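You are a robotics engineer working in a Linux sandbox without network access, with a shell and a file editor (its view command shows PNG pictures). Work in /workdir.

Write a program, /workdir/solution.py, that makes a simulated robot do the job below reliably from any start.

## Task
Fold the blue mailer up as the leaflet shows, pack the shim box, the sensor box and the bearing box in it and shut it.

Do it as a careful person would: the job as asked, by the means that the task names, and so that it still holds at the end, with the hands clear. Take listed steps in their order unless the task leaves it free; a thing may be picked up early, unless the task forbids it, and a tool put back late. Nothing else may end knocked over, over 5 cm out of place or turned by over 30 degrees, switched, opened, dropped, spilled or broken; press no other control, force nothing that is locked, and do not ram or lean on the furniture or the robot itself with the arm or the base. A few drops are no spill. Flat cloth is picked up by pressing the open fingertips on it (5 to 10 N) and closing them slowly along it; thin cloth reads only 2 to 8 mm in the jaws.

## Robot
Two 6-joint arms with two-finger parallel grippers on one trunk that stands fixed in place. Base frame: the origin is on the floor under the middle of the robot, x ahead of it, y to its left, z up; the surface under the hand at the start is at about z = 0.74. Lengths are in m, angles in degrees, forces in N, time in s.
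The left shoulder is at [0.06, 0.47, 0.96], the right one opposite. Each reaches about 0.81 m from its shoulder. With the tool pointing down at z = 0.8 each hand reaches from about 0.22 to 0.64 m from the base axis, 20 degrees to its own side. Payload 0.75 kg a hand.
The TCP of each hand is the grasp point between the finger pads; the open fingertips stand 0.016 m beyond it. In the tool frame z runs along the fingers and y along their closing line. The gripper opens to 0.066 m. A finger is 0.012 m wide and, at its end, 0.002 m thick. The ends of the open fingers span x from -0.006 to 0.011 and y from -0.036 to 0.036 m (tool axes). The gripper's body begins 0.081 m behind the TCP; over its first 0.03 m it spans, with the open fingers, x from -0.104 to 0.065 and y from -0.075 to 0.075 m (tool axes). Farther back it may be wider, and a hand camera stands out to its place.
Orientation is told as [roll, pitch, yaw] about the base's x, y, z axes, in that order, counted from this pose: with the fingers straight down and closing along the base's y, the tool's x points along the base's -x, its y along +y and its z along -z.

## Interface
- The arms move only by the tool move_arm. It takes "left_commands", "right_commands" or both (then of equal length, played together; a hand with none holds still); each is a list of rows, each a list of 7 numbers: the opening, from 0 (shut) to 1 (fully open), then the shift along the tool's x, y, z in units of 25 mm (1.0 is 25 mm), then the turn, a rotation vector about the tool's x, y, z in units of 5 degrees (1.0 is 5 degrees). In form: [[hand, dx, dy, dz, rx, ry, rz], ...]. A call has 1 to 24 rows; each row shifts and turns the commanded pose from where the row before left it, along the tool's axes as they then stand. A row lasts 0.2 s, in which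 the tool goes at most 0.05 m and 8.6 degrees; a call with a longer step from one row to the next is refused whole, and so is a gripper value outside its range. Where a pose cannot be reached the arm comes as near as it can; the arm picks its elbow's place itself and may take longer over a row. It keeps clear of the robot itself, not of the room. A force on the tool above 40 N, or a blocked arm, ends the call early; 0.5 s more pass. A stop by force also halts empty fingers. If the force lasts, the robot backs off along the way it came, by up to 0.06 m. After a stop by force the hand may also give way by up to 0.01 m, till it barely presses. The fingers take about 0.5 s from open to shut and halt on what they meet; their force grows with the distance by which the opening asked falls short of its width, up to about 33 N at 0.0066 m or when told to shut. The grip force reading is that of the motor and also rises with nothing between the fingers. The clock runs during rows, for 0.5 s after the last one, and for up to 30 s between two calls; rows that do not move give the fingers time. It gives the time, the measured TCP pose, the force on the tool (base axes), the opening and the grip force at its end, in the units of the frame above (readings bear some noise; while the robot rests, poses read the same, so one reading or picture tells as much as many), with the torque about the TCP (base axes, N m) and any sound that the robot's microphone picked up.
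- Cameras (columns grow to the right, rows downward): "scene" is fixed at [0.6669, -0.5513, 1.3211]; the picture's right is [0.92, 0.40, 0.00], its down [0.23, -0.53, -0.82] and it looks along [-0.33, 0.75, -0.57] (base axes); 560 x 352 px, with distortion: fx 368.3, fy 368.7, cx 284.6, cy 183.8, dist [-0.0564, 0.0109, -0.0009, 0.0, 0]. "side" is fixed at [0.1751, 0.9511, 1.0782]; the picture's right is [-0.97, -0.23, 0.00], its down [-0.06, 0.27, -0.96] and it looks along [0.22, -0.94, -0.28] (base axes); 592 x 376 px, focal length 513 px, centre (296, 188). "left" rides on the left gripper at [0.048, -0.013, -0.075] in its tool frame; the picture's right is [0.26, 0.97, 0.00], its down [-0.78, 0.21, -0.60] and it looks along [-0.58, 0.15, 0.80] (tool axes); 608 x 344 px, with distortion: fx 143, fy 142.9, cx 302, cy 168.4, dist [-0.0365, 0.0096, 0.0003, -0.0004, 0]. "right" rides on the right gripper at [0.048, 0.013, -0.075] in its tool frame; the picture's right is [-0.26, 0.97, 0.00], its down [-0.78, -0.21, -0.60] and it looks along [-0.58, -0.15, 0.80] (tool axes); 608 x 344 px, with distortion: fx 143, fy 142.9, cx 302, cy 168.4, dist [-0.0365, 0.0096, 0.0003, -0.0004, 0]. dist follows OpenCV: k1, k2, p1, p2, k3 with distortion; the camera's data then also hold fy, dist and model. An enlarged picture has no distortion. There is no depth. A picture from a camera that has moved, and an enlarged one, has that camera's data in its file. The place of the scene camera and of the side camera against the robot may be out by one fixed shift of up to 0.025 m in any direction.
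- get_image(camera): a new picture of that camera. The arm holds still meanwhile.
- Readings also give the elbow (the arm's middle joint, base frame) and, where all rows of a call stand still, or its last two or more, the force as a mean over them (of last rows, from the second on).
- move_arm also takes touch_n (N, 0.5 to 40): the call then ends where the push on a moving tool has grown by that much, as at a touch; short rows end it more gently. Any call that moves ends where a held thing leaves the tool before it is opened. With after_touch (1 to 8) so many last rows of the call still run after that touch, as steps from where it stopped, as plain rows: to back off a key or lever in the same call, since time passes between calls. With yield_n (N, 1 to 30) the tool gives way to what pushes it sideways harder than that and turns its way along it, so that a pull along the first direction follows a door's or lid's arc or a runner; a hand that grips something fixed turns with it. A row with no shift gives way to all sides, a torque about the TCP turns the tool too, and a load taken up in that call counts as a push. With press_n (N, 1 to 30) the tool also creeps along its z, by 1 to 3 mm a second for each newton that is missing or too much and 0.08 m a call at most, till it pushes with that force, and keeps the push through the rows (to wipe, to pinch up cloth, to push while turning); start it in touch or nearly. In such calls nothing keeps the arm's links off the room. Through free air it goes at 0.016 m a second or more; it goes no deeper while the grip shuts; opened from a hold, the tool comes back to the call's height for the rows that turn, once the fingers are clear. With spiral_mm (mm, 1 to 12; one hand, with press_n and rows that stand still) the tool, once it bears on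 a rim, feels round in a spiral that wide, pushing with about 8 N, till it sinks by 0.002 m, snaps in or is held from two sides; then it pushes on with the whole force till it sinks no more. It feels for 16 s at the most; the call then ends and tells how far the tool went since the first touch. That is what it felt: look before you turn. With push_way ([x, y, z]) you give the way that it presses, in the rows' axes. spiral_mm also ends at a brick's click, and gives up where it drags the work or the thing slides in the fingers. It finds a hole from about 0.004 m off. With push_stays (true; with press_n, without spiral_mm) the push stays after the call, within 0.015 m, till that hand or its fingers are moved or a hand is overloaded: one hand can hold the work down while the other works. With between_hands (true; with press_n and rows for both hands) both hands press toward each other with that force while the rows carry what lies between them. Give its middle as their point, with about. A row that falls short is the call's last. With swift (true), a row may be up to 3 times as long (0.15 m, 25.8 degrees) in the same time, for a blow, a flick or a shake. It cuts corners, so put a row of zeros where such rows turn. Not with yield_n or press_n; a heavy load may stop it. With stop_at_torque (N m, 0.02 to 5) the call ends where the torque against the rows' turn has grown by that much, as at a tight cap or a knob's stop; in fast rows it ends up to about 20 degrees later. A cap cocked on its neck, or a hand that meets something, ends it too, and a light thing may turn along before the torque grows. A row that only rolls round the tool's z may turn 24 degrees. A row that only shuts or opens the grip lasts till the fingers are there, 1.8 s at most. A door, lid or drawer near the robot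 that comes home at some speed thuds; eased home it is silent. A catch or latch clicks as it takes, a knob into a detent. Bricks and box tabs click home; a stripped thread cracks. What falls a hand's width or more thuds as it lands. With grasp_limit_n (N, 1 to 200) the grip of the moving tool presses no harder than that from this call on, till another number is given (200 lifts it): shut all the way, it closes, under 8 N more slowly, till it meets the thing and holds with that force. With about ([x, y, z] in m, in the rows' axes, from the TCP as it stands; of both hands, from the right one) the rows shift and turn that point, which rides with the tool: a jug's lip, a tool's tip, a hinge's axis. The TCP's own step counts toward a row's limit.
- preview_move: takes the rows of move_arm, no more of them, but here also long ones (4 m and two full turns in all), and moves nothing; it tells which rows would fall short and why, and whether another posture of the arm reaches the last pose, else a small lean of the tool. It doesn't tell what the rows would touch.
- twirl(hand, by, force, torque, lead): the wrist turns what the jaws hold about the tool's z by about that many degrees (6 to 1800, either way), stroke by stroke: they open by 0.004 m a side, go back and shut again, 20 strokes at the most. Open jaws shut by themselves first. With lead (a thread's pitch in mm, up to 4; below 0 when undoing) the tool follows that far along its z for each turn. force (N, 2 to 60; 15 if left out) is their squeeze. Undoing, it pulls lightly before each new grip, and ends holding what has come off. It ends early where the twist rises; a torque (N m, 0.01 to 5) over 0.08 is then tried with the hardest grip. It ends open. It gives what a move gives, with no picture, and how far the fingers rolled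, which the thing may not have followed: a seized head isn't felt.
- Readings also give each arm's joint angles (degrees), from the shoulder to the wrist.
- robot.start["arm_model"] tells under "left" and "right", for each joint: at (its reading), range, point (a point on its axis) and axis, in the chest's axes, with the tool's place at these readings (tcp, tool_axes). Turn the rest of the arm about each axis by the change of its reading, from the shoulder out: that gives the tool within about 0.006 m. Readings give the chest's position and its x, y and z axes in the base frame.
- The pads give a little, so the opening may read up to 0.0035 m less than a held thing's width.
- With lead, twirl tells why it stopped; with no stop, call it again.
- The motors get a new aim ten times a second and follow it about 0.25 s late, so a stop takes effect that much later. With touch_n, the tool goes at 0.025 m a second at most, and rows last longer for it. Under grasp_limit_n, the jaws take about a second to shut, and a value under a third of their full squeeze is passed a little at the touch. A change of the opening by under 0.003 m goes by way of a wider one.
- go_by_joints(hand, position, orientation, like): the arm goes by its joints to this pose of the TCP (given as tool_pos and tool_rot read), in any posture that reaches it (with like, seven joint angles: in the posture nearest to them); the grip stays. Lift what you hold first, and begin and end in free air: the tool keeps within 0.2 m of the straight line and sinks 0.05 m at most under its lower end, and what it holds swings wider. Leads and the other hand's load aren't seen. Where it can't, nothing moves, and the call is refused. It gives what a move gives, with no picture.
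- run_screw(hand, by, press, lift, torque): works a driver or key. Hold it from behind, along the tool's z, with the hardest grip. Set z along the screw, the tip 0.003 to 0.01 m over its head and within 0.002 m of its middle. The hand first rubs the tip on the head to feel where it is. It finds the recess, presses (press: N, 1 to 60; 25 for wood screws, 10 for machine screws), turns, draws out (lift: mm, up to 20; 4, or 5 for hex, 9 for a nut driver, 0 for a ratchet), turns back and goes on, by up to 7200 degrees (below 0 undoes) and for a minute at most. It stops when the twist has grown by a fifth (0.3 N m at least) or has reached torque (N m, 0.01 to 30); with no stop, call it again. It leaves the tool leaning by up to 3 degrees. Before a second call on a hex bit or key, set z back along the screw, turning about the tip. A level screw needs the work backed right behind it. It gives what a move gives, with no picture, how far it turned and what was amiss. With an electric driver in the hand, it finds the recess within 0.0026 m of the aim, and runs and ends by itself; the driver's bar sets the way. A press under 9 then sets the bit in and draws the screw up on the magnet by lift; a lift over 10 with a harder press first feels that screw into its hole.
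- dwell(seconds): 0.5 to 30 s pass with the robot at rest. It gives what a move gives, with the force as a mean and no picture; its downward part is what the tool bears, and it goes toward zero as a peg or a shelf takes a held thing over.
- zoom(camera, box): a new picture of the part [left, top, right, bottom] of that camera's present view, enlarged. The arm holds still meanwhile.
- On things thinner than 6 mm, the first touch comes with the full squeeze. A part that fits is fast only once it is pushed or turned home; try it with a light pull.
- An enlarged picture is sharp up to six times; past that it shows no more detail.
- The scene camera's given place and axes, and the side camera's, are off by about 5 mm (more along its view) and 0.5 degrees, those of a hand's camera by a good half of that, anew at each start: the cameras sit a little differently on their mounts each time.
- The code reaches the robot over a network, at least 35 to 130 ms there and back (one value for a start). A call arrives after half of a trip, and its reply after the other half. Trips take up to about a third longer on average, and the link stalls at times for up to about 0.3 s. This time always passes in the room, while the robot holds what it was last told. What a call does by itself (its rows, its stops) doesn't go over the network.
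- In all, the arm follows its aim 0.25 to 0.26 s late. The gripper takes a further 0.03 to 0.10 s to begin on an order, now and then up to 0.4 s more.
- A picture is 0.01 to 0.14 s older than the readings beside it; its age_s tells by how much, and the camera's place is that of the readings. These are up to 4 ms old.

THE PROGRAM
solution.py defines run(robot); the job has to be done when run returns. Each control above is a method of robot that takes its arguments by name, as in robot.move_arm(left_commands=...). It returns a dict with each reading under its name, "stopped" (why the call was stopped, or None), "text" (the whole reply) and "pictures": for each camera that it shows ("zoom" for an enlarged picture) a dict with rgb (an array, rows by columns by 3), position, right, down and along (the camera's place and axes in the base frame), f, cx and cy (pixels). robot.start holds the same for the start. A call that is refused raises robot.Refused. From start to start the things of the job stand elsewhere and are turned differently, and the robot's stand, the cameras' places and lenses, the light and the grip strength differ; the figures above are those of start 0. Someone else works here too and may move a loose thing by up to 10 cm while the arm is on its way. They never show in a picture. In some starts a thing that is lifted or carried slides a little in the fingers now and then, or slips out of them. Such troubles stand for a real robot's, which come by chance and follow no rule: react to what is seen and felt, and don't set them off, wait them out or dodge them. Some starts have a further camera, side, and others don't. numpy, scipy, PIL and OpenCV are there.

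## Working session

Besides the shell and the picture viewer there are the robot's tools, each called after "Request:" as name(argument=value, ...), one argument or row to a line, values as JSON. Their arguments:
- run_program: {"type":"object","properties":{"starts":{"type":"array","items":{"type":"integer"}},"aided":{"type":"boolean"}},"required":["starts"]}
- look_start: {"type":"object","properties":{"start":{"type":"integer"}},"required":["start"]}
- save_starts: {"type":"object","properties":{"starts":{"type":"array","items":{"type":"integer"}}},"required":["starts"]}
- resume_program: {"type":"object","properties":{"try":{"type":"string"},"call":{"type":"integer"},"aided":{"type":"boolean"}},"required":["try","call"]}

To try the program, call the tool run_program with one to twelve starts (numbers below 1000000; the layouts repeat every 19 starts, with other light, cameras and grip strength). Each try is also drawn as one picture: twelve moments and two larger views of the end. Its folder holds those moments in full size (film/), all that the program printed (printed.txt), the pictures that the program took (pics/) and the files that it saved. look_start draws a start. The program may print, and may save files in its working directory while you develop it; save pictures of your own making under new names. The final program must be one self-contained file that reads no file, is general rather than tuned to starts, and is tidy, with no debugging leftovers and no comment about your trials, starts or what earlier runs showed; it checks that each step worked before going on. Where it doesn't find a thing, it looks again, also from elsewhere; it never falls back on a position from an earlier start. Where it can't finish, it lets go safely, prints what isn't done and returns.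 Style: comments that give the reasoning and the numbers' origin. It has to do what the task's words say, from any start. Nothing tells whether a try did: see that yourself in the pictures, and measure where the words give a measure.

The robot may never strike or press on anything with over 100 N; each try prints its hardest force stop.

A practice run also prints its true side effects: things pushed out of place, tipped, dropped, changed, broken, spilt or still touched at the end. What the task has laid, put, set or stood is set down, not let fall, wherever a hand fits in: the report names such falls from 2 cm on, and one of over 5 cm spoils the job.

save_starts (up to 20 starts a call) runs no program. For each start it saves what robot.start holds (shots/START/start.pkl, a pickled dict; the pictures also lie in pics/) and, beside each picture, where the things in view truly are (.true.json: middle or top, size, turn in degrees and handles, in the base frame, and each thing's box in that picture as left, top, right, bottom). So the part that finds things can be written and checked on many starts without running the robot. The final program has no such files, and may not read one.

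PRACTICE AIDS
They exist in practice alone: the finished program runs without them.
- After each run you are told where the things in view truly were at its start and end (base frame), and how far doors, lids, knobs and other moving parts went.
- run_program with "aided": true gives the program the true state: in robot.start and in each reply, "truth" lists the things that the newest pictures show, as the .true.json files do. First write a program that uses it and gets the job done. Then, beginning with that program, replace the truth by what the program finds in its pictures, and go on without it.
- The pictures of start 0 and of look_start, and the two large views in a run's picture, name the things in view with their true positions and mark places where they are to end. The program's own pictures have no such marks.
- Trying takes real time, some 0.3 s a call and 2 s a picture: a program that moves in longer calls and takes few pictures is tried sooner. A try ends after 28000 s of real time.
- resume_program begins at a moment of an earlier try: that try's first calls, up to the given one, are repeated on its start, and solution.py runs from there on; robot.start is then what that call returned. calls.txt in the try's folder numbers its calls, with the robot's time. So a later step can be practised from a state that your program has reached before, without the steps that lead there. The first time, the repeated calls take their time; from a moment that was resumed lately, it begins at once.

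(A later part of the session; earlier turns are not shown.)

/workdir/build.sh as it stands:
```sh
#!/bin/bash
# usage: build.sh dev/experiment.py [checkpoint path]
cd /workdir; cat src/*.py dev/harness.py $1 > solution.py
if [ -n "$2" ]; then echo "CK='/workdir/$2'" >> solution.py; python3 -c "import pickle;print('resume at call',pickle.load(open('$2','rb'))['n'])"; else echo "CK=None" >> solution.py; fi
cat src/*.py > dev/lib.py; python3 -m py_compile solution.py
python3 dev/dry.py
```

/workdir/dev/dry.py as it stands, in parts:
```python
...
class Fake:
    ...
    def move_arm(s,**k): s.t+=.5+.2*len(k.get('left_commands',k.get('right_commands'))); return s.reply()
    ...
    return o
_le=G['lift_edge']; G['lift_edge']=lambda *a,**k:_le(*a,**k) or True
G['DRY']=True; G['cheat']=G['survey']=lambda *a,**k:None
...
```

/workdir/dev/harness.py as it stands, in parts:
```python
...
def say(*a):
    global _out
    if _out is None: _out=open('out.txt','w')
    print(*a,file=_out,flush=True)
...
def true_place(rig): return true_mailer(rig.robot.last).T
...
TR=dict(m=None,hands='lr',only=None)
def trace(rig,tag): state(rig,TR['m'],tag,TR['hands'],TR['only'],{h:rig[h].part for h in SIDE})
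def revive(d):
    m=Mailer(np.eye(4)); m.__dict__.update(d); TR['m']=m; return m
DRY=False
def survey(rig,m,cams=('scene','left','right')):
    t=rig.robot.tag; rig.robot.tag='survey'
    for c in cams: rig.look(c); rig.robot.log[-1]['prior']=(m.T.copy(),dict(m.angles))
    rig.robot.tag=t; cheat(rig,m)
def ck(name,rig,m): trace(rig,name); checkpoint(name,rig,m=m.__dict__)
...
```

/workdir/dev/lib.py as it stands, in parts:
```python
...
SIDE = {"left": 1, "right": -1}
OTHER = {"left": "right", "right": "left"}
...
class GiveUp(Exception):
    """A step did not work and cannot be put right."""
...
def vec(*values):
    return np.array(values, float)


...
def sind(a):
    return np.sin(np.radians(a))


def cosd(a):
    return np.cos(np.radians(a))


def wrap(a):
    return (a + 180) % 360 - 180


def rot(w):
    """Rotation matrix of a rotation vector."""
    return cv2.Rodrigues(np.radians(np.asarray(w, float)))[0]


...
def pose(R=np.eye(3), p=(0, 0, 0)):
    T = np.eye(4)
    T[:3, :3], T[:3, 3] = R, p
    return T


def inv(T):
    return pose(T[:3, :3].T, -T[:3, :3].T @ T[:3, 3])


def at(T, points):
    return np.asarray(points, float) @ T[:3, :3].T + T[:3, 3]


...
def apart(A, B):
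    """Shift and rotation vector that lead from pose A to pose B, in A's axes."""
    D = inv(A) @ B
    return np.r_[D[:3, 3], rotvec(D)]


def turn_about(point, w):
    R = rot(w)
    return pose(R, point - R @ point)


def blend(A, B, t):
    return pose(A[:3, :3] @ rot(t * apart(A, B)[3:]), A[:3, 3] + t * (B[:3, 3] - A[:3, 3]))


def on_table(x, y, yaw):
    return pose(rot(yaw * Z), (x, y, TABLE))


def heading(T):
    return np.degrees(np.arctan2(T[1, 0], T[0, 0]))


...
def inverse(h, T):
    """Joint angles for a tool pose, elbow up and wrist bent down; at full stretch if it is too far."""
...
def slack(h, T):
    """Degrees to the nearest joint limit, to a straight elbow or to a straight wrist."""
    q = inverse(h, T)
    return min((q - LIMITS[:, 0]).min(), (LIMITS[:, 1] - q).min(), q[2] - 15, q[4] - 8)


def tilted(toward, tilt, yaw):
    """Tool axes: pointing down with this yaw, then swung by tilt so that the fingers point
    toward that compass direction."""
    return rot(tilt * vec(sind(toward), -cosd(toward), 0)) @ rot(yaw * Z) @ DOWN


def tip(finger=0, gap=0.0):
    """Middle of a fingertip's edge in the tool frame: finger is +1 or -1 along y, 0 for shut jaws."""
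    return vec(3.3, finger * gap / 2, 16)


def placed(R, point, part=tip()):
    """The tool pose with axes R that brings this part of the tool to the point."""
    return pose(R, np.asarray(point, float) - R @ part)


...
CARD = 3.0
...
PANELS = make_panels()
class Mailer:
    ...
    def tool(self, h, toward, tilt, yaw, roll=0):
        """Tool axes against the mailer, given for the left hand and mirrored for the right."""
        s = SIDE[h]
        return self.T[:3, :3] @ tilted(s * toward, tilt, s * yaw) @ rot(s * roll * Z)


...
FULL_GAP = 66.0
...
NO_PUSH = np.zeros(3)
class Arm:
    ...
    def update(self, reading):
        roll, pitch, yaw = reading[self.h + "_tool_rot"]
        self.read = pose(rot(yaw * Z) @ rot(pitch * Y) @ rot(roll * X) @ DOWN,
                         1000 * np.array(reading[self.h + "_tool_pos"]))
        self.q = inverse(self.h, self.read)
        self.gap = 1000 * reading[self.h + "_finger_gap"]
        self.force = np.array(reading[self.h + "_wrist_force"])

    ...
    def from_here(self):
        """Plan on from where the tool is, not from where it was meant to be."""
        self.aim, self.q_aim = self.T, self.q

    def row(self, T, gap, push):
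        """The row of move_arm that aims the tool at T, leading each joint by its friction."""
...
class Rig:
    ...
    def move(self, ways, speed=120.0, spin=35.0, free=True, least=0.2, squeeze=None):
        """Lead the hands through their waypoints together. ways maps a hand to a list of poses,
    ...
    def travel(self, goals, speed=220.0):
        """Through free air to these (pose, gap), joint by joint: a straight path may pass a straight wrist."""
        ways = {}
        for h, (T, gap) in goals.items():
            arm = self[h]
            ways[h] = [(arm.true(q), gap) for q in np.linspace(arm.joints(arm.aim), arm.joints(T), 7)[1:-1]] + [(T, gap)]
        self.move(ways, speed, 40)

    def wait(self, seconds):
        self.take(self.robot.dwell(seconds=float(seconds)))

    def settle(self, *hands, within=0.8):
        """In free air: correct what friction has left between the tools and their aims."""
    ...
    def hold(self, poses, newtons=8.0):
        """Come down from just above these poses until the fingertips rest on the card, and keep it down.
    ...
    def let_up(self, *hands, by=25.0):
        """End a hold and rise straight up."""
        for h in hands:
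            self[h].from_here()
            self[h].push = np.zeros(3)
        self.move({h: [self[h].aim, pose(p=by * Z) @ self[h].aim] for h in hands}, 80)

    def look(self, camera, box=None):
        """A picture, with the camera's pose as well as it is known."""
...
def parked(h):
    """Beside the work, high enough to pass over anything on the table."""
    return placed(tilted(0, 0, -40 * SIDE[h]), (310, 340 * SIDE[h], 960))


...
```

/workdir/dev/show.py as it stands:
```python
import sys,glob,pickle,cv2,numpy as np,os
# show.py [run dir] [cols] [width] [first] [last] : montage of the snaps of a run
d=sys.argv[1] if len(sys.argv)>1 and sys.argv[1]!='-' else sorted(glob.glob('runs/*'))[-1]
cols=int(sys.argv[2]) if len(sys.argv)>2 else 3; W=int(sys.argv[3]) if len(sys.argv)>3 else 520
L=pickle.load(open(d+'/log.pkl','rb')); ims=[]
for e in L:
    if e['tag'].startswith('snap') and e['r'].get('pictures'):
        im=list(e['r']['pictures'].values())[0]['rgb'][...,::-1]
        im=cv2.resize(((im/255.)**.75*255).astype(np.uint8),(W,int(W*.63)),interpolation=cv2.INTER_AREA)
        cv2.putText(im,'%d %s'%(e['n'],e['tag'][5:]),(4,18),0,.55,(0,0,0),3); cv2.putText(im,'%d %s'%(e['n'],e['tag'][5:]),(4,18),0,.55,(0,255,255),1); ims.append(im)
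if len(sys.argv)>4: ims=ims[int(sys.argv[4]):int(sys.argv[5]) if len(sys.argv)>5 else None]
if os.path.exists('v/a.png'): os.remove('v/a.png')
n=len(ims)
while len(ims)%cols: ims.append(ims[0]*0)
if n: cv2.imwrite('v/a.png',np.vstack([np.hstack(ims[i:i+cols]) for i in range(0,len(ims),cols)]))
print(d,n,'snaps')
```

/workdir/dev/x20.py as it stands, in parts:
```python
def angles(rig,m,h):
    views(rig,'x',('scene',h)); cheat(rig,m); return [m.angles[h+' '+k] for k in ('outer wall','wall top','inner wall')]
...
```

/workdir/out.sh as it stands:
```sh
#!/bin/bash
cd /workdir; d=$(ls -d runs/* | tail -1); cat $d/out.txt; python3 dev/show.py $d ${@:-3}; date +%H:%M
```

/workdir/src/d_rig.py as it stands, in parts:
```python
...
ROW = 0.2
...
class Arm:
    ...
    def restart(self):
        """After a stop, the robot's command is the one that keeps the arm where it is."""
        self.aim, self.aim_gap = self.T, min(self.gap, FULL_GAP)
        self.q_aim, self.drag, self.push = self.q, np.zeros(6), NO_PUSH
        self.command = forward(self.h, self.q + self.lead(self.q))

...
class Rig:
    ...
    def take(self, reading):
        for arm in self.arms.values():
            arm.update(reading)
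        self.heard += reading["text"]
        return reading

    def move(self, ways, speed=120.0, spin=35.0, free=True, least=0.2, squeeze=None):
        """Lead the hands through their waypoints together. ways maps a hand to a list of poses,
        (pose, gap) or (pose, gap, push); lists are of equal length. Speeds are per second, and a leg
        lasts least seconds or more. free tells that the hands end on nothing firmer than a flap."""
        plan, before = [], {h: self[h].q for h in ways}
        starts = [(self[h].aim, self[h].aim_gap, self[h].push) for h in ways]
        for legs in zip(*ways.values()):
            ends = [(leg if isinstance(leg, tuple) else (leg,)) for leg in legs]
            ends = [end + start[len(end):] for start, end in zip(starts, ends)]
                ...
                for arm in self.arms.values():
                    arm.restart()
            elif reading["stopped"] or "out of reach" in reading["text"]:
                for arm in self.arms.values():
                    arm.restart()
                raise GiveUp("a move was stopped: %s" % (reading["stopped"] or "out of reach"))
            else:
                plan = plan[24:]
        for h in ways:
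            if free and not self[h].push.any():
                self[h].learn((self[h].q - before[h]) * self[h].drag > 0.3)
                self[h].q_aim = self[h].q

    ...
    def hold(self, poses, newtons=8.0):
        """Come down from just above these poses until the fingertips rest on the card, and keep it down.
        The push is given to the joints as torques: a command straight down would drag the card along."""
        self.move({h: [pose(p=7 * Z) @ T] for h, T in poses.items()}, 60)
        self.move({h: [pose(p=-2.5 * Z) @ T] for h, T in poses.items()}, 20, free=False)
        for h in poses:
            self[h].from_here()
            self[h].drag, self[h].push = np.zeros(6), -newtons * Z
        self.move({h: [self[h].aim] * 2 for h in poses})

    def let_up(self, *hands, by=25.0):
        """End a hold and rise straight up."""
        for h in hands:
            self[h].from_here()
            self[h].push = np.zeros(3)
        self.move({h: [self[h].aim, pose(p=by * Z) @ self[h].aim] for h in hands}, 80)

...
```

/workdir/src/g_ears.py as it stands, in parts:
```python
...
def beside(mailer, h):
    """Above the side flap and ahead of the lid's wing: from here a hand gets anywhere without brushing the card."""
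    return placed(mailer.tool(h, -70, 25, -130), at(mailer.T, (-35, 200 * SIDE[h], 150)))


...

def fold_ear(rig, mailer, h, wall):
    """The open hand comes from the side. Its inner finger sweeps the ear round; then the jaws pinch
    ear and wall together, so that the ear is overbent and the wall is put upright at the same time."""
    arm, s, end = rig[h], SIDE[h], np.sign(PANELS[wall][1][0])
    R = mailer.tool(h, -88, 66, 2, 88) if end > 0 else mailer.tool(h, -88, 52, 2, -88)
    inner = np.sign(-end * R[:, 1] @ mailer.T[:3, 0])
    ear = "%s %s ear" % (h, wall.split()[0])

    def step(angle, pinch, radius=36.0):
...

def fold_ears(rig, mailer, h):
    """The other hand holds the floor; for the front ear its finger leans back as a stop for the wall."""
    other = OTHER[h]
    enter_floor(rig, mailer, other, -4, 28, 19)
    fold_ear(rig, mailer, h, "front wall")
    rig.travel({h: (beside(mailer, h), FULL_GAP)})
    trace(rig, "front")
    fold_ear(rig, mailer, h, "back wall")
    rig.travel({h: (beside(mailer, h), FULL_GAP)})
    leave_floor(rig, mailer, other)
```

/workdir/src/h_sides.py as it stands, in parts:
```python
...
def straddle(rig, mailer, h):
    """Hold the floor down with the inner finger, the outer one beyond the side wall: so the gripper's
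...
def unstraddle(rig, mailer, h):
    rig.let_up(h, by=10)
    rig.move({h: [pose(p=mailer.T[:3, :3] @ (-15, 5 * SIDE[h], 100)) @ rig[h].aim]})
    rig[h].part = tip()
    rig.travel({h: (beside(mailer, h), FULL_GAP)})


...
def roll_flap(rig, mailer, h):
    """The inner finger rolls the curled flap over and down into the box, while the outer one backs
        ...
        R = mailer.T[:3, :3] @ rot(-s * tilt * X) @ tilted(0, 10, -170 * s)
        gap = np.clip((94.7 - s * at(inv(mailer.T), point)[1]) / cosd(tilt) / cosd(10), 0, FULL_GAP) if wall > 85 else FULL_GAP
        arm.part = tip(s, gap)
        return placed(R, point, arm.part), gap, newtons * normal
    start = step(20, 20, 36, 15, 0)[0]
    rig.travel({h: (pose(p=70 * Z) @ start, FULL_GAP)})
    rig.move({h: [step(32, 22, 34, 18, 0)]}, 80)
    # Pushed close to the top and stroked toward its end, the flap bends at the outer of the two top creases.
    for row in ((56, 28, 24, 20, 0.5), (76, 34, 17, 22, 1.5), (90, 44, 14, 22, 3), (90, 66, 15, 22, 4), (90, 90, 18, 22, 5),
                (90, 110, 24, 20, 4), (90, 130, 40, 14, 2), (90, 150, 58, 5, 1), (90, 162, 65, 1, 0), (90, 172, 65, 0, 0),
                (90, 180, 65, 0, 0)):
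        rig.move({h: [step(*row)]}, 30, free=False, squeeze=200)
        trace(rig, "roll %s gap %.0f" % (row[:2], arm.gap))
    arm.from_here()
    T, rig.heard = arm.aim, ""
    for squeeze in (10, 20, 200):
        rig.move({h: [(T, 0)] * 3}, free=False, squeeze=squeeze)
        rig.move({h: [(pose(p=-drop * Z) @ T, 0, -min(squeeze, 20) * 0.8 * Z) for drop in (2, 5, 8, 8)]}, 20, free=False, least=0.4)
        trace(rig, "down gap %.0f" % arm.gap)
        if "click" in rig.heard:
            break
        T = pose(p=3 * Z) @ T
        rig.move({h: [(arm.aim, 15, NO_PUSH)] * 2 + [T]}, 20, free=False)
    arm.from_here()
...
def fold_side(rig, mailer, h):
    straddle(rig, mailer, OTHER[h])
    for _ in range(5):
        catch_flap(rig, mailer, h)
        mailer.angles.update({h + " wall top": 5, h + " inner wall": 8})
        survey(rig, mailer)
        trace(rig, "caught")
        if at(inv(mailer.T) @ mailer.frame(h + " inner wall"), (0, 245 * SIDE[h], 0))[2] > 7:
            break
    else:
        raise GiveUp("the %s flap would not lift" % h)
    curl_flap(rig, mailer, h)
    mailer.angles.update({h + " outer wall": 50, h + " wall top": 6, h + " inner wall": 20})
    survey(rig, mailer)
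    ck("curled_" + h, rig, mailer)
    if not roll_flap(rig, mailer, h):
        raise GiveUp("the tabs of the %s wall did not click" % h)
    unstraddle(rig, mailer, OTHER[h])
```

```bash
cd /workdir && python3 - <<'E'
p='src/h_sides.py'; s=open(p).read()
a=s.index('    for squeeze in (10, 20, 200):'); b=s.index('    rig.travel({h: (beside(mailer, h), FULL_GAP)})\n    return "click"')
s=s[:a]+'''    # Sliding down, the pinch draws the tabs into their slots; a push on the top then sets them home.
    rig.move({h: [(T, 0)] * 3}, free=False, squeeze=15)
    rig.move({h: [(pose(p=-drop * Z) @ T, 0, -12 * Z) for drop in (2, 5, 8, 8)]}, 20, free=False, least=0.4)
    trace(rig, "down gap %.0f" % arm.gap)
    arm.from_here()
    arm.part = tip()
    rig.move({h: [(arm.aim, 26, NO_PUSH)] * 3}, free=False, squeeze=200)
    mailer.angles.update({h + " outer wall": 90, h + " wall top": 82, h + " inner wall": 98})
    top = placed(arm.aim[:3, :3], at(inv(arm.aim), at(arm.aim, tip())) * 0 + at(mailer.T, (0, 88 * s, 77)))
    rig.move({h: [pose(p=15 * Z) @ top, (pose(p=15 * Z) @ top, 0)]}, 60, least=0.6)
    trace(rig, "above")
    rig.hold({h: top}, 16)
    trace(rig, "pressed")
    rig.let_up(h, by=40)
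'''.replace("at(inv(arm.aim), at(arm.aim, tip())) * 0 + ","")+s[b:]
s=s.replace('''    straddle(rig, mailer, OTHER[h])
    for _ in range(5):''','''    if mailer.angles[h + " outer wall"] < 20:
        straddle(rig, mailer, OTHER[h])
        raise_flap(rig, mailer, h)
    if not roll_flap(rig, mailer, h):
        raise GiveUp("the tabs of the %s wall did not click" % h)
    unstraddle(rig, mailer, OTHER[h])


def raise_flap(rig, mailer, h):
    for _ in range(5):''')
a=s.rindex('    if not roll_flap'); s=s[:a]
s=s.replace('''    for row in ((56, 28, 24, 20, 0.5), (76, 34, 17, 22, 1.5), (90, 44, 14, 22, 3), (90, 66, 15, 22, 4), (90, 90, 18, 22, 5),
                (90, 110, 24, 20, 4), (90, 130, 40, 14, 2), (90, 150, 58, 5, 1), (90, 162, 65, 1, 0), (90, 172, 65, 0, 0),
                (90, 180, 65, 0, 0)):
        rig.move({h: [step(*row)]}, 30, free=False, squeeze=200)
        trace(rig, "roll %s gap %.0f" % (row[:2], arm.gap))
''','''    for rows in (((56, 28, 24, 20, 0.5), (76, 34, 17, 22, 1.5), (90, 44, 14, 22, 3), (90, 66, 15, 22, 4),
                  (90, 90, 18, 22, 5), (90, 110, 24, 20, 4)),
                 ((90, 130, 40, 14, 2), (90, 150, 58, 5, 1), (90, 162, 65, 1, 0)),
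                 ((90, 172, 65, 0, 0), (90, 180, 65, 0, 0))):
        rig.move({h: [step(*row) for row in rows]}, 30, free=False, least=0.6, squeeze=200)
        trace(rig, "roll gap %.0f" % arm.gap)
''')
open(p,'w').write(s)

p='src/g_ears.py'; s=open(p).read()
a=s.index('def fold_ear('); b=s.index('def fold_ears')
s=s[:a]+'''def overfold(rig, mailer, h, flap, R, station, reach, swept={}, pinched={}):
    """Fold an ear or a wing, at station along its crease and reach out from it. The open hand comes from
    the side, and its inner finger sweeps the flap round; then the jaws pinch the flap against its
    parent panel, so that it springs back to a little past square. swept and pinched tell how the
    other creases stand meanwhile."""
    arm, s, out = rig[h], SIDE[h], SIDE[h] * mailer.T[:3, 1]
    parent, (_, crease), _, _ = PANELS[flap]
    inward = mailer.frame(parent)[:3, 2]
    inner = np.sign(R[:, 1] @ inward)

    def step(angle, pinch, radius=reach - 7):
        frame = mailer.frame(flap, {flap: angle, **(pinched if pinch else swept)})
        gap = radius * sind(angle) + 5 if pinch else FULL_GAP
        push = angle / 40 * (-sind(angle) * out if pinch else frame[:3, 2])
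        return placed(R, at(frame, (station, crease + s * radius, -1)), tip(inner, gap)), gap, push
    start = placed(R, at(mailer.frame(flap), (station, crease + s * reach, 0)) - 17 * inward, tip(inner, FULL_GAP))
    rig.travel({h: (pose(p=60 * out + 60 * Z) @ start, FULL_GAP)})
    rig.move({h: [pose(p=30 * out) @ start, start]}, 100)
    arm.part = tip(inner, FULL_GAP)
    rig.move({h: [step(a, False, reach - min(a / 10, 7)) for a in (0, 25, 50, 75, 100)]}, 35, free=False)
    trace(rig, "swept")
    arm.part = tip()
    rig.move({h: [step(a, True) for a in (118, 140, 160, 175)]}, 25, free=False, least=0.6, squeeze=200)
    rig.wait(7)
    trace(rig, "held gap %.0f" % arm.gap)
    rig.move({h: [step(a, True)[:2] + (NO_PUSH,) for a in (150, 125, 105, 90)]}, 40, free=False, least=0.4)
    mailer.angles[flap] = 100
    away = pose(p=75 * out) @ arm.aim
    rig.move({h: [away, pose(p=40 * out + 40 * Z) @ away]}, 120)


def fold_ear(rig, mailer, h, wall):
    """The pinch also puts the wall upright."""
    end = np.sign(PANELS[wall][1][0])
    R = mailer.tool(h, -88, 66, 2, 88) if end > 0 else mailer.tool(h, -88, 52, 2, -88)
    overfold(rig, mailer, h, "%s %s ear" % (h, wall.split()[0]), R, 96.5 * end, 43, {wall: 86}, {wall: 91})


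'''+s[b:]
open(p,'w').write(s)
E
cat > src/i_pack.py <<'E'


# ---------------------------------------------------------------- packing

# Length, width and height of each box; its place in the stack (x in the mailer's frame, turn, height
# of its underside); and the tool's tilt. In the middle, the stack is clear of the wings and the tuck flap.
BOXES = {"shim box": ((90, 52, 16), (4, 0, CARD), 14),
         "sensor box": ((100, 46, 17), (-9, 90, CARD + 16), 0),
         "bearing box": ((75, 50, 16), (-9, 0, CARD + 33), 14)}
GRIP = 18.0


def grip_on(name):
    """The tool's pose in the frame under a box's middle: jaws across its width, tips 4 mm above its underside."""
    return placed(tilted(0, BOXES[name][2], 180), (0, 0, 4 + 5 * sind(BOXES[name][2])))


def pick(rig, h, name, T):
    """Take the box with the tool at T and lift it; tells whether it is in the jaws."""
    arm, width = rig[h], BOXES[name][0][1]
    rig.travel({h: (pose(p=50 * Z) @ T, FULL_GAP)})
    rig.move({h: [pose(p=22 * Z) @ T]}, 80)
    rig.settle(h, within=1.5)
    rig.move({h: [T]}, 40)
    rig.move({h: [(T, 0)]}, squeeze=GRIP)
    rig.move({h: [pose(p=30 * Z) @ T]}, 60)
    trace(rig, "picked gap %.1f" % arm.gap)
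    return abs(arm.gap - width + 1) < 4


def set_down(rig, h, name, T):
    arm = rig[h]
    rig.move({h: [pose(p=8 * Z) @ T]}, 70)
    rig.settle(h, within=1.5)
    rig.move({h: [pose(p=-1.5 * Z) @ T]}, 20, free=False)
    trace(rig, "set gap %.1f" % arm.gap)
    arm.from_here()
    rig.move({h: [(arm.aim, BOXES[name][0][1] + 10)] * 3}, free=False, squeeze=200)


def pack(rig, mailer, name):
    box = find_box(rig, name)
    h = "left" if box[1, 3] > mailer.T[1, 3] else "right"
    s, (x, turn, z) = SIDE[h], BOXES[name][1]
    goal = mailer.T @ pose(rot(s * turn * Z), (x, 0, z)) @ grip_on(name)
    T = max((box @ pose(rot(flip * Z)) @ grip_on(name) for flip in (0, 180)),
            key=lambda T: min(slack(h, T), 15) - abs(inverse(h, T)[5] - inverse(h, goal)[5]) / 40)
    if not pick(rig, h, name, T):
        raise GiveUp("the %s is not in the jaws" % name)
    over = pose(p=(95 - z) * Z - 8 * mailer.T[:3, 0]) @ goal
    if turn:
        over = turn_about(over[:3, 3], -9 * mailer.T[:3, 1]) @ over
    side = pose(p=mailer.T[:3, :3] @ (-40, 170 * s, 0)) @ over
    rig.travel({h: (side, 0)}, 180)
    rig.move({h: [over]})
    set_down(rig, h, name, goal)
    rig.move({h: [over, side]}, 120)
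    rig.travel({h: (parked(h), FULL_GAP)})
E
cat > src/j_lid.py <<'E'


# ---------------------------------------------------------------- the lid

def hold_wall(rig, mailer, h, newtons=20):
    """Two fingertips, 50 mm apart, hold the box down by the top of a side wall, from outside the lid's way."""
    R = mailer.tool(h, -90, 52, 0, -90)
    rig[h].part = min((vec(x, 0, 16) for x in (-1.4, 8)), key=lambda p: R[2] @ p)
    T = placed(R, at(mailer.T, (-15, 90 * SIDE[h], 76.5)), rig[h].part)
    rig.travel({h: (pose(p=30 * Z + 30 * SIDE[h] * mailer.T[:3, 1]) @ T, 46)})
    rig.hold({h: T}, newtons)


def leave_wall(rig, mailer, h):
    rig.let_up(h, by=10)
    rig[h].part = tip()
    rig.move({h: [pose(p=30 * Z + 70 * SIDE[h] * mailer.T[:3, 1]) @ rig[h].aim]})


def from_side(h, frame, slant, flip):
    """Tool axes that come from this hand's side and close across a panel, slanting toward its x."""
    z, y = frame[:3, :3] @ vec(sind(slant), -SIDE[h] * cosd(slant), 0), flip * SIDE[h] * frame[:3, 2]
    return np.array([np.cross(y, z), y, z]).T


def fold_wing(rig, mailer, h):
    hold_wall(rig, mailer, OTHER[h])
    trace(rig, "holding")
    lid = mailer.angles["lid"]
    overfold(rig, mailer, h, h + " lid wing", from_side(h, mailer.frame("lid"), -20, WING_FLIP), 190, 52,
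             {"lid": lid + 4}, {"lid": lid + 4})


def tuck_in(rig, mailer, h):
    """Pinch the tuck flap by its side edge, fold it and swing the lid down in one roll of the hand,
    till the flap's end is inside the front wall. The flap is not overbent: its spring keeps the lid shut."""
    arm, out = rig[h], SIDE[h] * mailer.T[:3, 1]

    def step(back, lid, fold):
        frame = mailer.frame("tuck flap", {"back wall": back, "lid": lid, "tuck flap": fold})
        return placed(from_side(h, frame, 10, TUCK_FLIP), at(frame, (239.3 + 23, 70.5 * SIDE[h], CARD / 2)))
    back, lid, fold = (mailer.angles[name] for name in ("back wall", "lid", "tuck flap"))
    start = step(back, lid, fold)
    rig.travel({h: (pose(p=60 * out) @ start, 50)})
    rig.move({h: [start]}, 80)
    rig.settle(h)
    rig.move({h: [(start, 0)] * 3}, free=False, squeeze=200)
    trace(rig, "pinched %.1f" % arm.gap)
    for rows in (((86, lid + 4, 20), (87, lid + 10, 40), (88, lid + 16, 60)), ((89, 8, 80), (89, 18, 96), (89, 30, 104)),
                 ((89, 42, 106), (89, 52, 106)), ((89, 60, 105), (89, 67, 103))):
        rig.move({h: [step(*row) for row in rows]}, 40, 25, free=False)
        trace(rig, "swing %s" % (rows[-1],))
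    end = step(89, 67, 97)
    rig.move({h: [end, (end, 9), end, end, pose(p=30 * out) @ end, pose(p=70 * out + 30 * Z) @ end]}, 50, free=False)
    mailer.angles.update({"back wall": 88, "lid": 67, "tuck flap": 95})
    trace(rig, "tucked")


def press_lid(rig, mailer, h):
    def step(lid):
        return placed(mailer.tool(h, -60, 25, -60), at(mailer.frame("lid", {"lid": lid}), (222, 0, 0)))
    first = mailer.angles["lid"]
    rig.travel({h: (pose(p=45 * Z) @ step(first), 0)})
    rig.move({h: [step(first - 5)]}, 60)
    for a in np.linspace(first, 180 - mailer.angles["back wall"] + 1, 4)[1:]:
        rig.move({h: [(step(a), 0, -6 * Z)]}, 25, free=False)
        trace(rig, "press %.0f" % a)
    rig.wait(10)
    trace(rig, "pressed")
    rig.let_up(h, by=60)
    mailer.angles.update({"lid": 180 - mailer.angles["back wall"], "tuck flap": 88})


WING_FLIP, TUCK_FLIP = 1, 1
E
cat >> dev/harness.py <<'E'
def find_box(rig,name):
    if not DRY:
        t=rig.robot.tag; rig.robot.tag='box '+name; rig.look('scene'); rig.robot.tag=t
    for e in [dict(r=rig.robot.last)]+rig.robot.log[::-1]:
        for t in e['r'].get('truth',[]):
            if t['name']==name: return rig.fix@on_table(1000*t['centre'][0],1000*t['centre'][1],t['yaw'])
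    return on_table(*{'shim box':(337,450,135),'sensor box':(529,213,90),'bearing box':(226,-379,143)}[name])
def boxes(rig):
    I=inv(true_place(rig)); say('  boxes',[(t['name'][:4],np.round(at(I,1000*np.array(t['centre']))).astype(int).tolist(),round(wrap(t['yaw']+heading(I))),t['tilt']) for t in rig.robot.last['truth'] if t['name'] in BOXES])
E
sed -i "s/^def trace(rig,tag): state/def trace(rig,tag): state/" dev/harness.py
cat > dev/x25.py <<'E'
def experiment(rig,m,packed=()):
    m=revive(m); TR['only']='F B lid'
    for h in SIDE:
        N=h[0].upper(); TR['only']='F B %sout %stop %sin'%(N,N,N); TR['hands']=h[0]
        if m.angles[h+' outer wall']<80: fold_side(rig,m,h); survey(rig,m); ck('side_'+h,rig,m)
    TR['hands']='lr'; TR['only']='F B lid'
    if not getattr(m,'packed',0):
        rig.travel({h:(parked(h),66) for h in SIDE})
        for n in BOXES: pack(rig,m,n); survey(rig,m); boxes(rig)
        m.packed=1; ck('packed',rig,m)
    TR['only']='F B lid tuck Lwing Rwing'
    if m.angles['right lid wing']<60:
        fold_wing(rig,m,'right'); survey(rig,m); leave_wall(rig,m,'left'); ck('wing1',rig,m)
    if m.angles['left lid wing']<60:
        fold_wing(rig,m,'left'); survey(rig,m); ck('wing2',rig,m)
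    if m.angles['tuck flap']<70:
        tuck_in(rig,m,'left'); survey(rig,m); ck('tucked',rig,m)
    press_lid(rig,m,'left'); leave_wall(rig,m,'right'); rig.travel({h:(parked(h),66) for h in SIDE}); rig.wait(5); survey(rig,m); trace(rig,'end')
E
sed -i "s/^_le=G\['lift_edge'\]; /_rf=G['roll_flap']; G['roll_flap']=lambda *a,**k:_rf(*a,**k) or True\n_pk=G['pick']; G['pick']=lambda *a,**k:_pk(*a,**k) or True\n_le=G['lift_edge']; /" dev/dry.py
./build.sh dev/x25.py runs/068_start1/ck_curled_left.pkl
```

```text
resume at call 318
       ~~~~^^^^^^^^^
  File "solution.py", line 1153, in pack
    set_down(rig, h, name, goal)
    ~~~~~~~~^^^^^^^^^^^^^^^^^^^^
  File "solution.py", line 1130, in set_down
    rig.move({h: [pose(p=8 * Z) @ T]}, 70)
    ~~~~~~~~^^^^^^^^^^^^^^^^^^^^^^^^^^^^^^
  File "solution.py", line 536, in move
    order = {h + "_commands": [self[h].row(*aims[h]) for aims in plan[:24]] for h in plan[0]}
                               ~~~~~~~~~~~^^^^^^^^^^
  File "/workdir/dev/dry.py", line 29, in spy
    o=row(a,T,gap,push); cnt[0]+=1
  File "solution.py", line 492, in row
    raise GiveUp("the %s hand cannot reach %s" % (self.h, np.round(T[:3, 3])))
x.GiveUp: the left hand cannot reach [422. -11. 787.]


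dry: 159 s roll_flap:1053 l rail/o_rail 6; roll_flap:1066 l f+1/Lfe 4; roll_flap:1068 l tip-1/Ltop -3,tip+1/Ltop -2; roll_flap:1053 r rail/o_rail 8; roll_flap:1066 r f-1/Rbe 0,f-1/Rfe 3; roll_flap:1068 r tip+1/Rtop -3,tip-1/Rtop -2; pick:1119 l bracket/Lwing -21; pick:1121 l bracket/Lwing -23; pick:1123 l bracket/Lwing -24; pack:1151 l bracket/Lwing -4
```

```bash
cd /workdir && python3 - <<'E'
p='src/i_pack.py'; s=open(p).read()
s=s.replace('"sensor box": ((100, 46, 17), (-9, 90, CARD + 16), 0)','"sensor box": ((100, 46, 17), (-9, -90, CARD + 16), 18)')
s=s.replace('''def grip_on(name):''','''# The gripper's rail, camera and bracket as points in the tool frame, from the hand's description and pictures.
HAND_POINTS = np.vstack([np.stack(np.meshgrid(*(np.linspace(a, b, 2 + (b - a) // 12) for a, b in part)), -1).reshape(-1, 3)
                         for part in (((-33, 22), (-80, 80), (-110, -78)), ((22, 66), (-24, 24), (-98, -68)),
                                      ((-104, -30), (-23, 23), (-112, -81)))])
TRUNK = np.array([(-200, -620, 783), (172, 620, 835)])      # the plate that the arms stand on


def clearance(mailer, T):
    """Distance from the gripper's body to the trunk and to the rectangles round the mailer's panels."""
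    blocks = [(np.eye(4), *TRUNK)] + [(mailer.frame(name), (*np.min(panel[3], 0), 0), (*np.max(panel[3], 0), CARD))
                                      for name, panel in PANELS.items()]
    return min(np.linalg.norm(points - np.clip(points, low, high), axis=1).min()
               for frame, low, high in blocks for points in [at(inv(frame) @ T, HAND_POINTS)])


def grip_on(name):''')
s=s.replace('''            key=lambda T: min(slack(h, T), 15) - abs''','''            key=lambda T: 3 * min(slack(h, T), 8) + min(clearance(mailer, T), 20) - abs''')
s=s.replace("turn_about(over[:3, 3], -9 * mailer.T[:3, 1])","turn_about(over[:3, 3], -6 * mailer.T[:3, 1])")
open(p,'w').write(s)
E
./build.sh dev/x25.py runs/068_start1/ck_curled_left.pkl
```

```text
resume at call 318
dry: 307 s roll_flap:1053 l rail/o_rail 6; roll_flap:1066 l f+1/Lfe 4; roll_flap:1068 l tip-1/Ltop -3,tip+1/Ltop -2; roll_flap:1053 r rail/o_rail 8; roll_flap:1066 r f-1/Rbe 0,f-1/Rfe 3; roll_flap:1068 r tip+1/Rtop -3,tip-1/Rtop -2; set_down:1145 l rail/lid 2; pick:1137 r rail/plate 9; hold_wall:1181 l tip+1/Ltop -2,tip-1/Ltop -2; leave_wall:1185 l tip+1/Ltop -2,tip-1/Ltop -2; press_lid:1240 l f+1/lid -24,f-1/tuck -19,f+1/tuck -13
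```

```bash
cd /workdir && python3 - <<'E'
p='src/j_lid.py'; s=open(p).read()
s=s.replace('''    mailer.angles.update({"back wall": 88, "lid": 67, "tuck flap": 95})
''','''    mailer.angles.update({"back wall": 88, "lid": 67, "tuck flap": 95})
    rig.travel({h: (beside(mailer, h), 9)})
''')
open(p,'w').write(s)
E
./build.sh dev/x25.py runs/068_start1/ck_curled_left.pkl | tail -c 330
```

```text
l_flap:1066 r f-1/Rbe 0,f-1/Rfe 3; roll_flap:1068 r tip+1/Rtop -3,tip-1/Rtop -2; set_down:1145 l rail/lid 2; pick:1137 r rail/plate 9; hold_wall:1181 l tip+1/Ltop -2,tip-1/Ltop -2; leave_wall:1185 l tip+1/Ltop -2,tip-1/Ltop -2; press_lid:1241 l tip+1/lid -11,tip-1/lid -8,f+1/lid -7; leave_wall:1185 r tip+1/Rtop -2,tip-1/Rtop -2
```

Request:
resume_program(
  try="068_start1",
  call=318,
  aided=true,
)

```text
start 1: the program ran to its end; ended at 599 s after 9 calls; force stops 1, the hardest at 40 N; side effects: spares box is still touched; picture: runs/069_start1/film.png
truly, at the start (base frame, m): blue mailer middle [0.298, -0.024, 0.741], turned -61.0 degrees; shim box middle [0.337, 0.45, 0.748], turned 135.0 degrees; blue mailer inside top [0.301, -0.022, 0.743], turned -61.0 degrees; sensor box middle [0.496, 0.313, 0.748], turned 99.0 degrees; bearing box middle [0.226, -0.379, 0.748], turned 143.0 degrees; blue mailer left lid wing middle [0.407, 0.16, 0.741], turned to 0.0 degrees (shut 90.0, open 0.0); blue mailer left back ear middle [0.323, 0.121, 0.741], turned to 0.0 degrees (shut 90.0, open 0.0); blue mailer right outer wall middle [0.36, -0.138, 0.741], turned to -0.0 degrees (shut 90.0, open 0.0); blue mailer right wall top middle [0.379, -0.173, 0.741], turned to 0.0 degrees (shut 90.0, open 0.0); blue mailer right front ear middle [0.272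, -0.169, 0.741], turned to -0.0 degrees (shut 90.0, open 0.0); blue mailer right back ear middle [0.433, -0.081, 0.741], turned to 0.0 degrees (shut 90.0, open 0.0); blue mailer left inner wall middle [0.198, 0.16, 0.741], turned to 0.0 degrees (shut 90.0, open 0.0); blue mailer right inner wall middle [0.398, -0.207, 0.741], turned to 0.0 degrees (shut 90.0, open 0.0); blue mailer front wall middle [0.216, -0.068, 0.741], turned to -0.0 degrees (shut 90.0, open 0.0); blue mailer left wall top middle [0.216, 0.125, 0.741], turned to 0.0 degrees (shut 90.0, open 0.0); blue mailer back wall middle [0.379, 0.021, 0.741], turned to -0.0 degrees (shut 90.0, open 0.0)
truly, at the end (base frame, m): blue mailer middle [0.433, -0.012, 0.741], turned -94.0 degrees; shim box middle [0.337, 0.45, 0.748], turned 135.0 degrees; blue mailer inside top [0.437, -0.012, 0.743], turned -94.0 degrees; sensor box middle [0.529, 0.213, 0.748], turned 90.0 degrees; bearing box middle [0.226, -0.379, 0.748], turned 143.0 degrees; blue mailer left outer wall middle [0.44, 0.081, 0.778], turned to 89.7 degrees (shut 90.0, open 0.0); blue mailer left inner wall middle [0.439, 0.074, 0.78], turned to 104.4 degrees (shut 90.0, open 0.0); blue mailer left front ear middle [0.404, 0.08, 0.779], turned to 89.5 degrees (shut 90.0, open 0.0); blue mailer right front ear middle [0.391, -0.094, 0.779], turned to 102.2 degrees (shut 90.0, open 0.0); blue mailer right outer wall middle [0.424, -0.142, 0.742], turned to 0.3 degrees (shut 90.0, open 0.0); blue mailer right back ear middle [0.462, -0.099, 0.779], turned to 102.2 degrees (shut 90.0, open 0.0); blue mailer left back ear middle [0.474, 0.075, 0.779], turned to 89.5 degrees (shut 90.0, open 0.0); blue mailer left wall top middle [0.439, 0.078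, 0.815], turned to 74.8 degrees (shut 90.0, open 0.0); blue mailer right wall top middle [0.421, -0.181, 0.742], turned to -0.0 degrees (shut 90.0, open 0.0); blue mailer front wall middle [0.372, -0.008, 0.777], turned to 83.0 degrees (shut 90.0, open 0.0); blue mailer back wall middle [0.493, -0.016, 0.778], turned to 84.3 degrees (shut 90.0, open 0.0)
truly, parts that move: blue mailer left lid wing turns from 90 (shut) to 0 (open) degrees: 0 at the start, 0 to 1.2 on the way, 1.1 at the end; blue mailer left back ear turns from 90 (shut) to 0 (open) degrees: 0 at the start, 0 to 119.7 on the way, 89.5 at the end; blue mailer right outer wall turns from 90 (shut) to 0 (open) degrees: -0 at the start, -0 to 0.3 on the way, 0.3 at the end; blue mailer right wall top turns from 90 (shut) to 0 (open) degrees: 0 at the start, 0 to 0 on the way, -0 at the end; blue mailer right front ear turns from 90 (shut) to 0 (open) degrees: -0 at the start, -0 to 102.4 on the way, 102.2 at the end; blue mailer right back ear turns from 90 (shut) to 0 (open) degrees: 0 at the start, 0 to 102.4 on the way, 102.2 at the end; blue mailer left inner wall turns from 90 (shut) to 0 (open) degrees: 0 at the start, 0 to 109.3 on the way, 104.4 at the end; blue mailer right inner wall turns from 90 (shut) to 0 (open) degrees: 0 at the start, -0.1 to 0 on the way, -0.1 at the end
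```

```bash
cd /workdir && ./out.sh
```

```text
roll gap 34 t590 l[3 66 72] e[-3 -2 -2] M(432,-11,0 y-4 t0) F=82 Lout=92 Ltop=78 Lin=26
roll gap 28 t594 l[2 67 15] e[-3 -1 -2] M(433,-12,0 y-4 t0) F=83 B=85 Lout=89 Ltop=80 Lin=86
roll gap 11 t595 l[-1 85 12] e[-1 2 -1] M(433,-12,0 y-4 t0) F=83 B=84 Lout=90 Ltop=71 Lin=109
down gap 10 t599 l[-1 85 7] e[0 0 -3] M(433,-12,0 y-4 t0) F=83 B=84 Lout=90 Ltop=75 Lin=105
   [327] TEXT stops so far: 1, the hardest at 40 N
   [327] TEXT stopped in row 2 (left hand): the force on the tool passed its limit at 40 N (the readings are from after the stop); the commanded pose is now the measured one
Traceback (most recent call last):
  File "solution.py", line 1301, in run
    try: experiment(rig,**state)
         ~~~~~~~~~~^^^^^^^^^^^^^
  File "solution.py", line 1371, in experiment
    if m.angles[h+' outer wall']<80: fold_side(rig,m,h); survey(rig,m); ck('side_'+h,rig,m)
                                     ~~~~~~~~~^^^^^^^^^
  File "solution.py", line 1079, in fold_side
    if not roll_flap(rig, mailer, h):
           ~~~~~~~~~^^^^^^^^^^^^^^^^
  File "solution.py", line 1063, in roll_flap
    rig.move({h: [(arm.aim, 26, NO_PUSH)] * 3}, free=False, squeeze=200)
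    ~~~~~~~~^^^^^^^^^^^^^^^^^^^^^^^^^^^^^^^^^^^^^^^^^^^^^^^^^^^^^^^^^^^^
  File "solution.py", line 551, in move
    raise GiveUp("a move was stopped: %s" % (reading["stopped"] or "out of reach"))
<run_path>.GiveUp: a move was stopped: stopped in row 2 (left hand): the force on the tool passed its limit at 40 N (the readings are from after the stop); the commanded pose is now the measured one

runs/069_start1 0 snaps
15:03
```

```bash
cd /workdir && python3 - <<'E'
import pickle
L=pickle.load(open('runs/069_start1/log.pkl','rb'))
for e in L[-4:]:
    r=e['r']; print(e['n'],r['left_tool_pos'],r['left_tool_rot'],r['left_wrist_force'],r['left_wrist_torque'],r['left_finger_gap'],r['left_grip_force'],r['left_joint angles'],r['right_wrist_force']); print('   ',{k:[[round(x,2) for x in r] for r in v] if isinstance(v,list) else v for k,v in e['k'].items()}); print('   drag',e['arms']['left']['drag'].round(1))
E
```

```text
324 [0.4312, 0.0758, 0.7679] [2.2, 10.6, -176.1] [11.1, -13.7, -5.9] [0.19, 0.12, -0.08] 0.0109 10.6 [49.4, 46.5, 0.0, 75.7, -9.4, 50.1, -121.4] [0.3, -2.6, 22.9]
    {'left_commands': [[0.4, 0.01, -0.16, 0.02, 0.11, -0.02, -0.0], [0.34, 0.0, -0.16, 0.02, 0.11, -0.02, -0.0], [0.29, 0.04, -0.09, -0.02, 0.06, 0.01, -0.0], [0.24, 0.23, 0.15, -0.45, -0.28, 0.2, 0.02], [0.19, 0.02, -0.06, 0.0, -0.0, 0.0, 0.04], [0.15, 0.02, -0.06, 0.01, 0.0, 0.0, 0.0]], 'grasp_limit_n': 200}
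   drag [-1. -1.  1. -1. -1. -1.]
325 [0.431, 0.0759, 0.7679] [2.2, 10.7, -176.9] [6.5, -8.5, -6.7] [0.19, 0.1, -0.13] 0.0102 16.5 [49.4, 46.4, 0.0, 75.9, -9.3, 49.9, -122.2] [-0.9, -1.9, 22.0]
    {'left_commands': [[0.0, 0.04, 0.07, -0.02, -0.07, 0.06, 0.1], [0.0, 0.0, -0.0, 0.0, 0.0, 0.0, 0.0], [0.0, 0.0, 0.0, 0.0, 0.0, 0.0, 0.0]], 'grasp_limit_n': 15}
   drag [-1. -1.  1. -1. -1. -1.]
326 [0.4311, 0.076, 0.7629] [2.2, 10.6, -177.5] [-4.8, 4.8, 20.0] [0.22, 0.11, -0.19] 0.0102 15.4 [49.3, 46.9, 0.0, 75.9, -9.2, 49.3, -122.9] [0.1, -0.4, 20.6]
    {'left_commands': [[0.0, -0.37, -0.28, 0.67, 0.3, -0.31, -0.01], [0.0, -0.34, -0.25, 0.6, 0.28, -0.28, -0.01], [0.0, -0.01, -0.0, 0.06, 0.0, 0.0, -0.02], [0.0, -0.01, -0.0, 0.06, -0.0, 0.0, -0.02], [0.0, -0.01, 0.0, 0.06, -0.0, 0.0, -0.02], [0.0, -0.01, 0.0, 0.06, -0.0, 0.0, -0.02], [0.0, 0.0, -0.0, 0.0, 0.0, 0.0, 0.0], [0.0, 0.0, -0.0, 0.0, 0.0, 0.0, 0.0]]}
   drag [-1.   1.   0.9 -1.  -1.   0.9]
327 [0.4302, 0.0772, 0.76] [2.0, 10.3, -176.6] [3.7, -4.9, 2.7] [0.12, 0.2, 0.06] 0.0208 0.0 [49.3, 47.2, 0.0, 75.8, -9.2, 49.4, -122.0] [-2.0, -4.0, 4.1]
    {'left_commands': [[0.39, 0.42, 0.29, -0.71, -0.35, 0.36, 0.32], [0.39, 0.0, 0.0, 0.0, 0.0, 0.0, 0.0], [0.39, 0.0, 0.0, 0.0, 0.0, 0.0, 0.0]], 'grasp_limit_n': 200}
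   drag [-1.   1.   0.9 -1.  -1.   0.9]
```

```bash
cd /workdir && python3 - <<'E'
p='src/d_rig.py'; s=open(p).read()
a=s.index('    def move(self'); b=s.index('        for h in ways:\n            if free and')
s=s[:a]+'''    def plan(self, ways, speed, spin, least):
        """Each hand's pose, gap and push, row by row."""
        rows, starts = [], [(self[h].aim, self[h].aim_gap, self[h].push) for h in ways]
        for legs in zip(*ways.values()):
            ends = [(leg if isinstance(leg, tuple) else (leg,)) for leg in legs]
            ends = [end + start[len(end):] for start, end in zip(starts, ends)]
            steps = [apart(start[0], end[0]) for start, end in zip(starts, ends)]
            seconds = max(max(np.linalg.norm(s[:3]) / speed, np.linalg.norm(s[3:]) / spin, least) for s in steps)
            count = int(np.ceil(seconds / ROW - 1e-6))
            rows += [{h: (blend(A, B, t), gap_a + t * (gap_b - gap_a), push_a + t * (push_b - push_a))
                      for h, (A, gap_a, push_a), (B, gap_b, push_b) in zip(ways, starts, ends)}
                     for t in np.arange(1, count + 1) / count]
            starts = ends
        return rows

    def move(self, ways, speed=120.0, spin=35.0, free=True, least=0.2, squeeze=None):
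        """Lead the hands through their waypoints together. ways maps a hand to a list of poses,
        (pose, gap) or (pose, gap, push); lists are of equal length. Speeds are per second, and a leg
        lasts least seconds or more. free tells that the hands touch nothing firmer than a flap."""
        plan, before, spare = self.plan(ways, speed, spin, least), {h: self[h].q for h in ways}, int(not free)
        while plan:
            order = {h + "_commands": [self[h].row(*aims[h]) for aims in plan[:24]] for h in plan[0]}
            if squeeze:
                order["grasp_limit_n"] = squeeze
            reading = self.take(self.robot.move_arm(**order))
            why = reading["stopped"] or ("out of reach" if "out of reach" in reading["text"] else "")
            if not why:
                plan = plan[24:]
                continue
            stay = {h: (arm.aim, arm.aim_gap, arm.push) for h, arm in self.arms.items()}
            for arm in self.arms.values():
                arm.restart()
            # Card that gives way between the jaws reads as a lost grip, and the joints' friction can lift a
            # firm push to the force limit for a moment. A stop ends every push, so both hands ease back
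            # in and go on; the caller checks its own grip. A second stop by force is an obstacle.
            spare -= "left the tool" not in why
            row = re.search(r"row (\\d+)", why)
            if spare < 0 or not row:
                raise GiveUp("a move was stopped: " + why.split(";")[0])
            rest = [{**stay, **aims} for aims in plan[int(row[1]) - 1:]]
            plan = self.plan({h: [aim] for h, aim in rest[0].items()}, 40, 20, 0.4) + rest[1:]
'''+s[b:]
s=s.replace("self.move({h: [self[h].aim] * 2 for h in poses})","self.move({h: [self[h].aim] * 3 for h in poses}, free=False)")
s=s.replace("            self[h].drag, self[h].push = np.zeros(6), -newtons * Z\n        self.move({h: [self[h].aim] * 3 for h in poses}, free=False)","            self[h].drag = np.zeros(6)\n        self.move({h: [(self[h].aim, self[h].aim_gap, -newtons * Z)] for h in poses}, free=False, least=0.6)")
s=s.replace("        self.move({h: [self[h].aim, pose(p=by * Z) @ self[h].aim] for h in hands}, 80)","        self.move({h: [self[h].aim, pose(p=by * Z) @ self[h].aim] for h in hands}, 80, free=False)")
open(p,'w').write(s)
p='src/h_sides.py'; s=open(p).read()
s=s.replace("for drop in (2, 5, 8, 8)]","for drop in (2, 4, 6, 6)]")
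s=s.replace("    rig.move({h: [(arm.aim, 26, NO_PUSH)] * 3}, free=False, squeeze=200)","    rig.move({h: [(arm.aim, 0, NO_PUSH), arm.aim, (arm.aim, 26)]}, free=False, least=0.4)")
s=s.replace("(pose(p=15 * Z) @ top, 0)]}, 60, least=0.6)","(pose(p=15 * Z) @ top, 0)]}, 60, least=0.6, squeeze=200)")
open(p,'w').write(s)
p='src/j_lid.py'; s=open(p).read()
s=s.replace("rig.travel({h: (pose(p=45 * Z) @ step(first), 0)})","rig.travel({h: (pose(p=45 * Z + 110 * SIDE[h] * mailer.T[:3, 1]) @ step(first), 0)})").replace("rig.move({h: [step(first - 5)]}, 60)","rig.move({h: [pose(p=40 * Z) @ step(first), step(first - 5)]}, 90)")
open(p,'w').write(s)
E
grep -n "def hold" -A12 src/d_rig.py | tail -6; ./build.sh dev/x25.py runs/068_start1/ck_curled_left.pkl | tail -c 200
```

```text
190-            self[h].drag = np.zeros(6)
191-        self.move({h: [(self[h].aim, self[h].aim_gap, -newtons * Z)] for h in poses}, free=False, least=0.6)
192-
193-    def let_up(self, *hands, by=25.0):
194-        """End a hold and rise straight up."""
195-        for h in hands:
ume at call 318
dry: 313 s roll_flap:1059 l rail/o_rail 6; roll_flap:1072 l f+1/Lfe 4; roll_flap:1059 r rail/o_rail 7; roll_flap:1072 r f-1/Rbe 1; set_down:1151 l rail/lid 2; pick:1143 r rail/plate 9
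```

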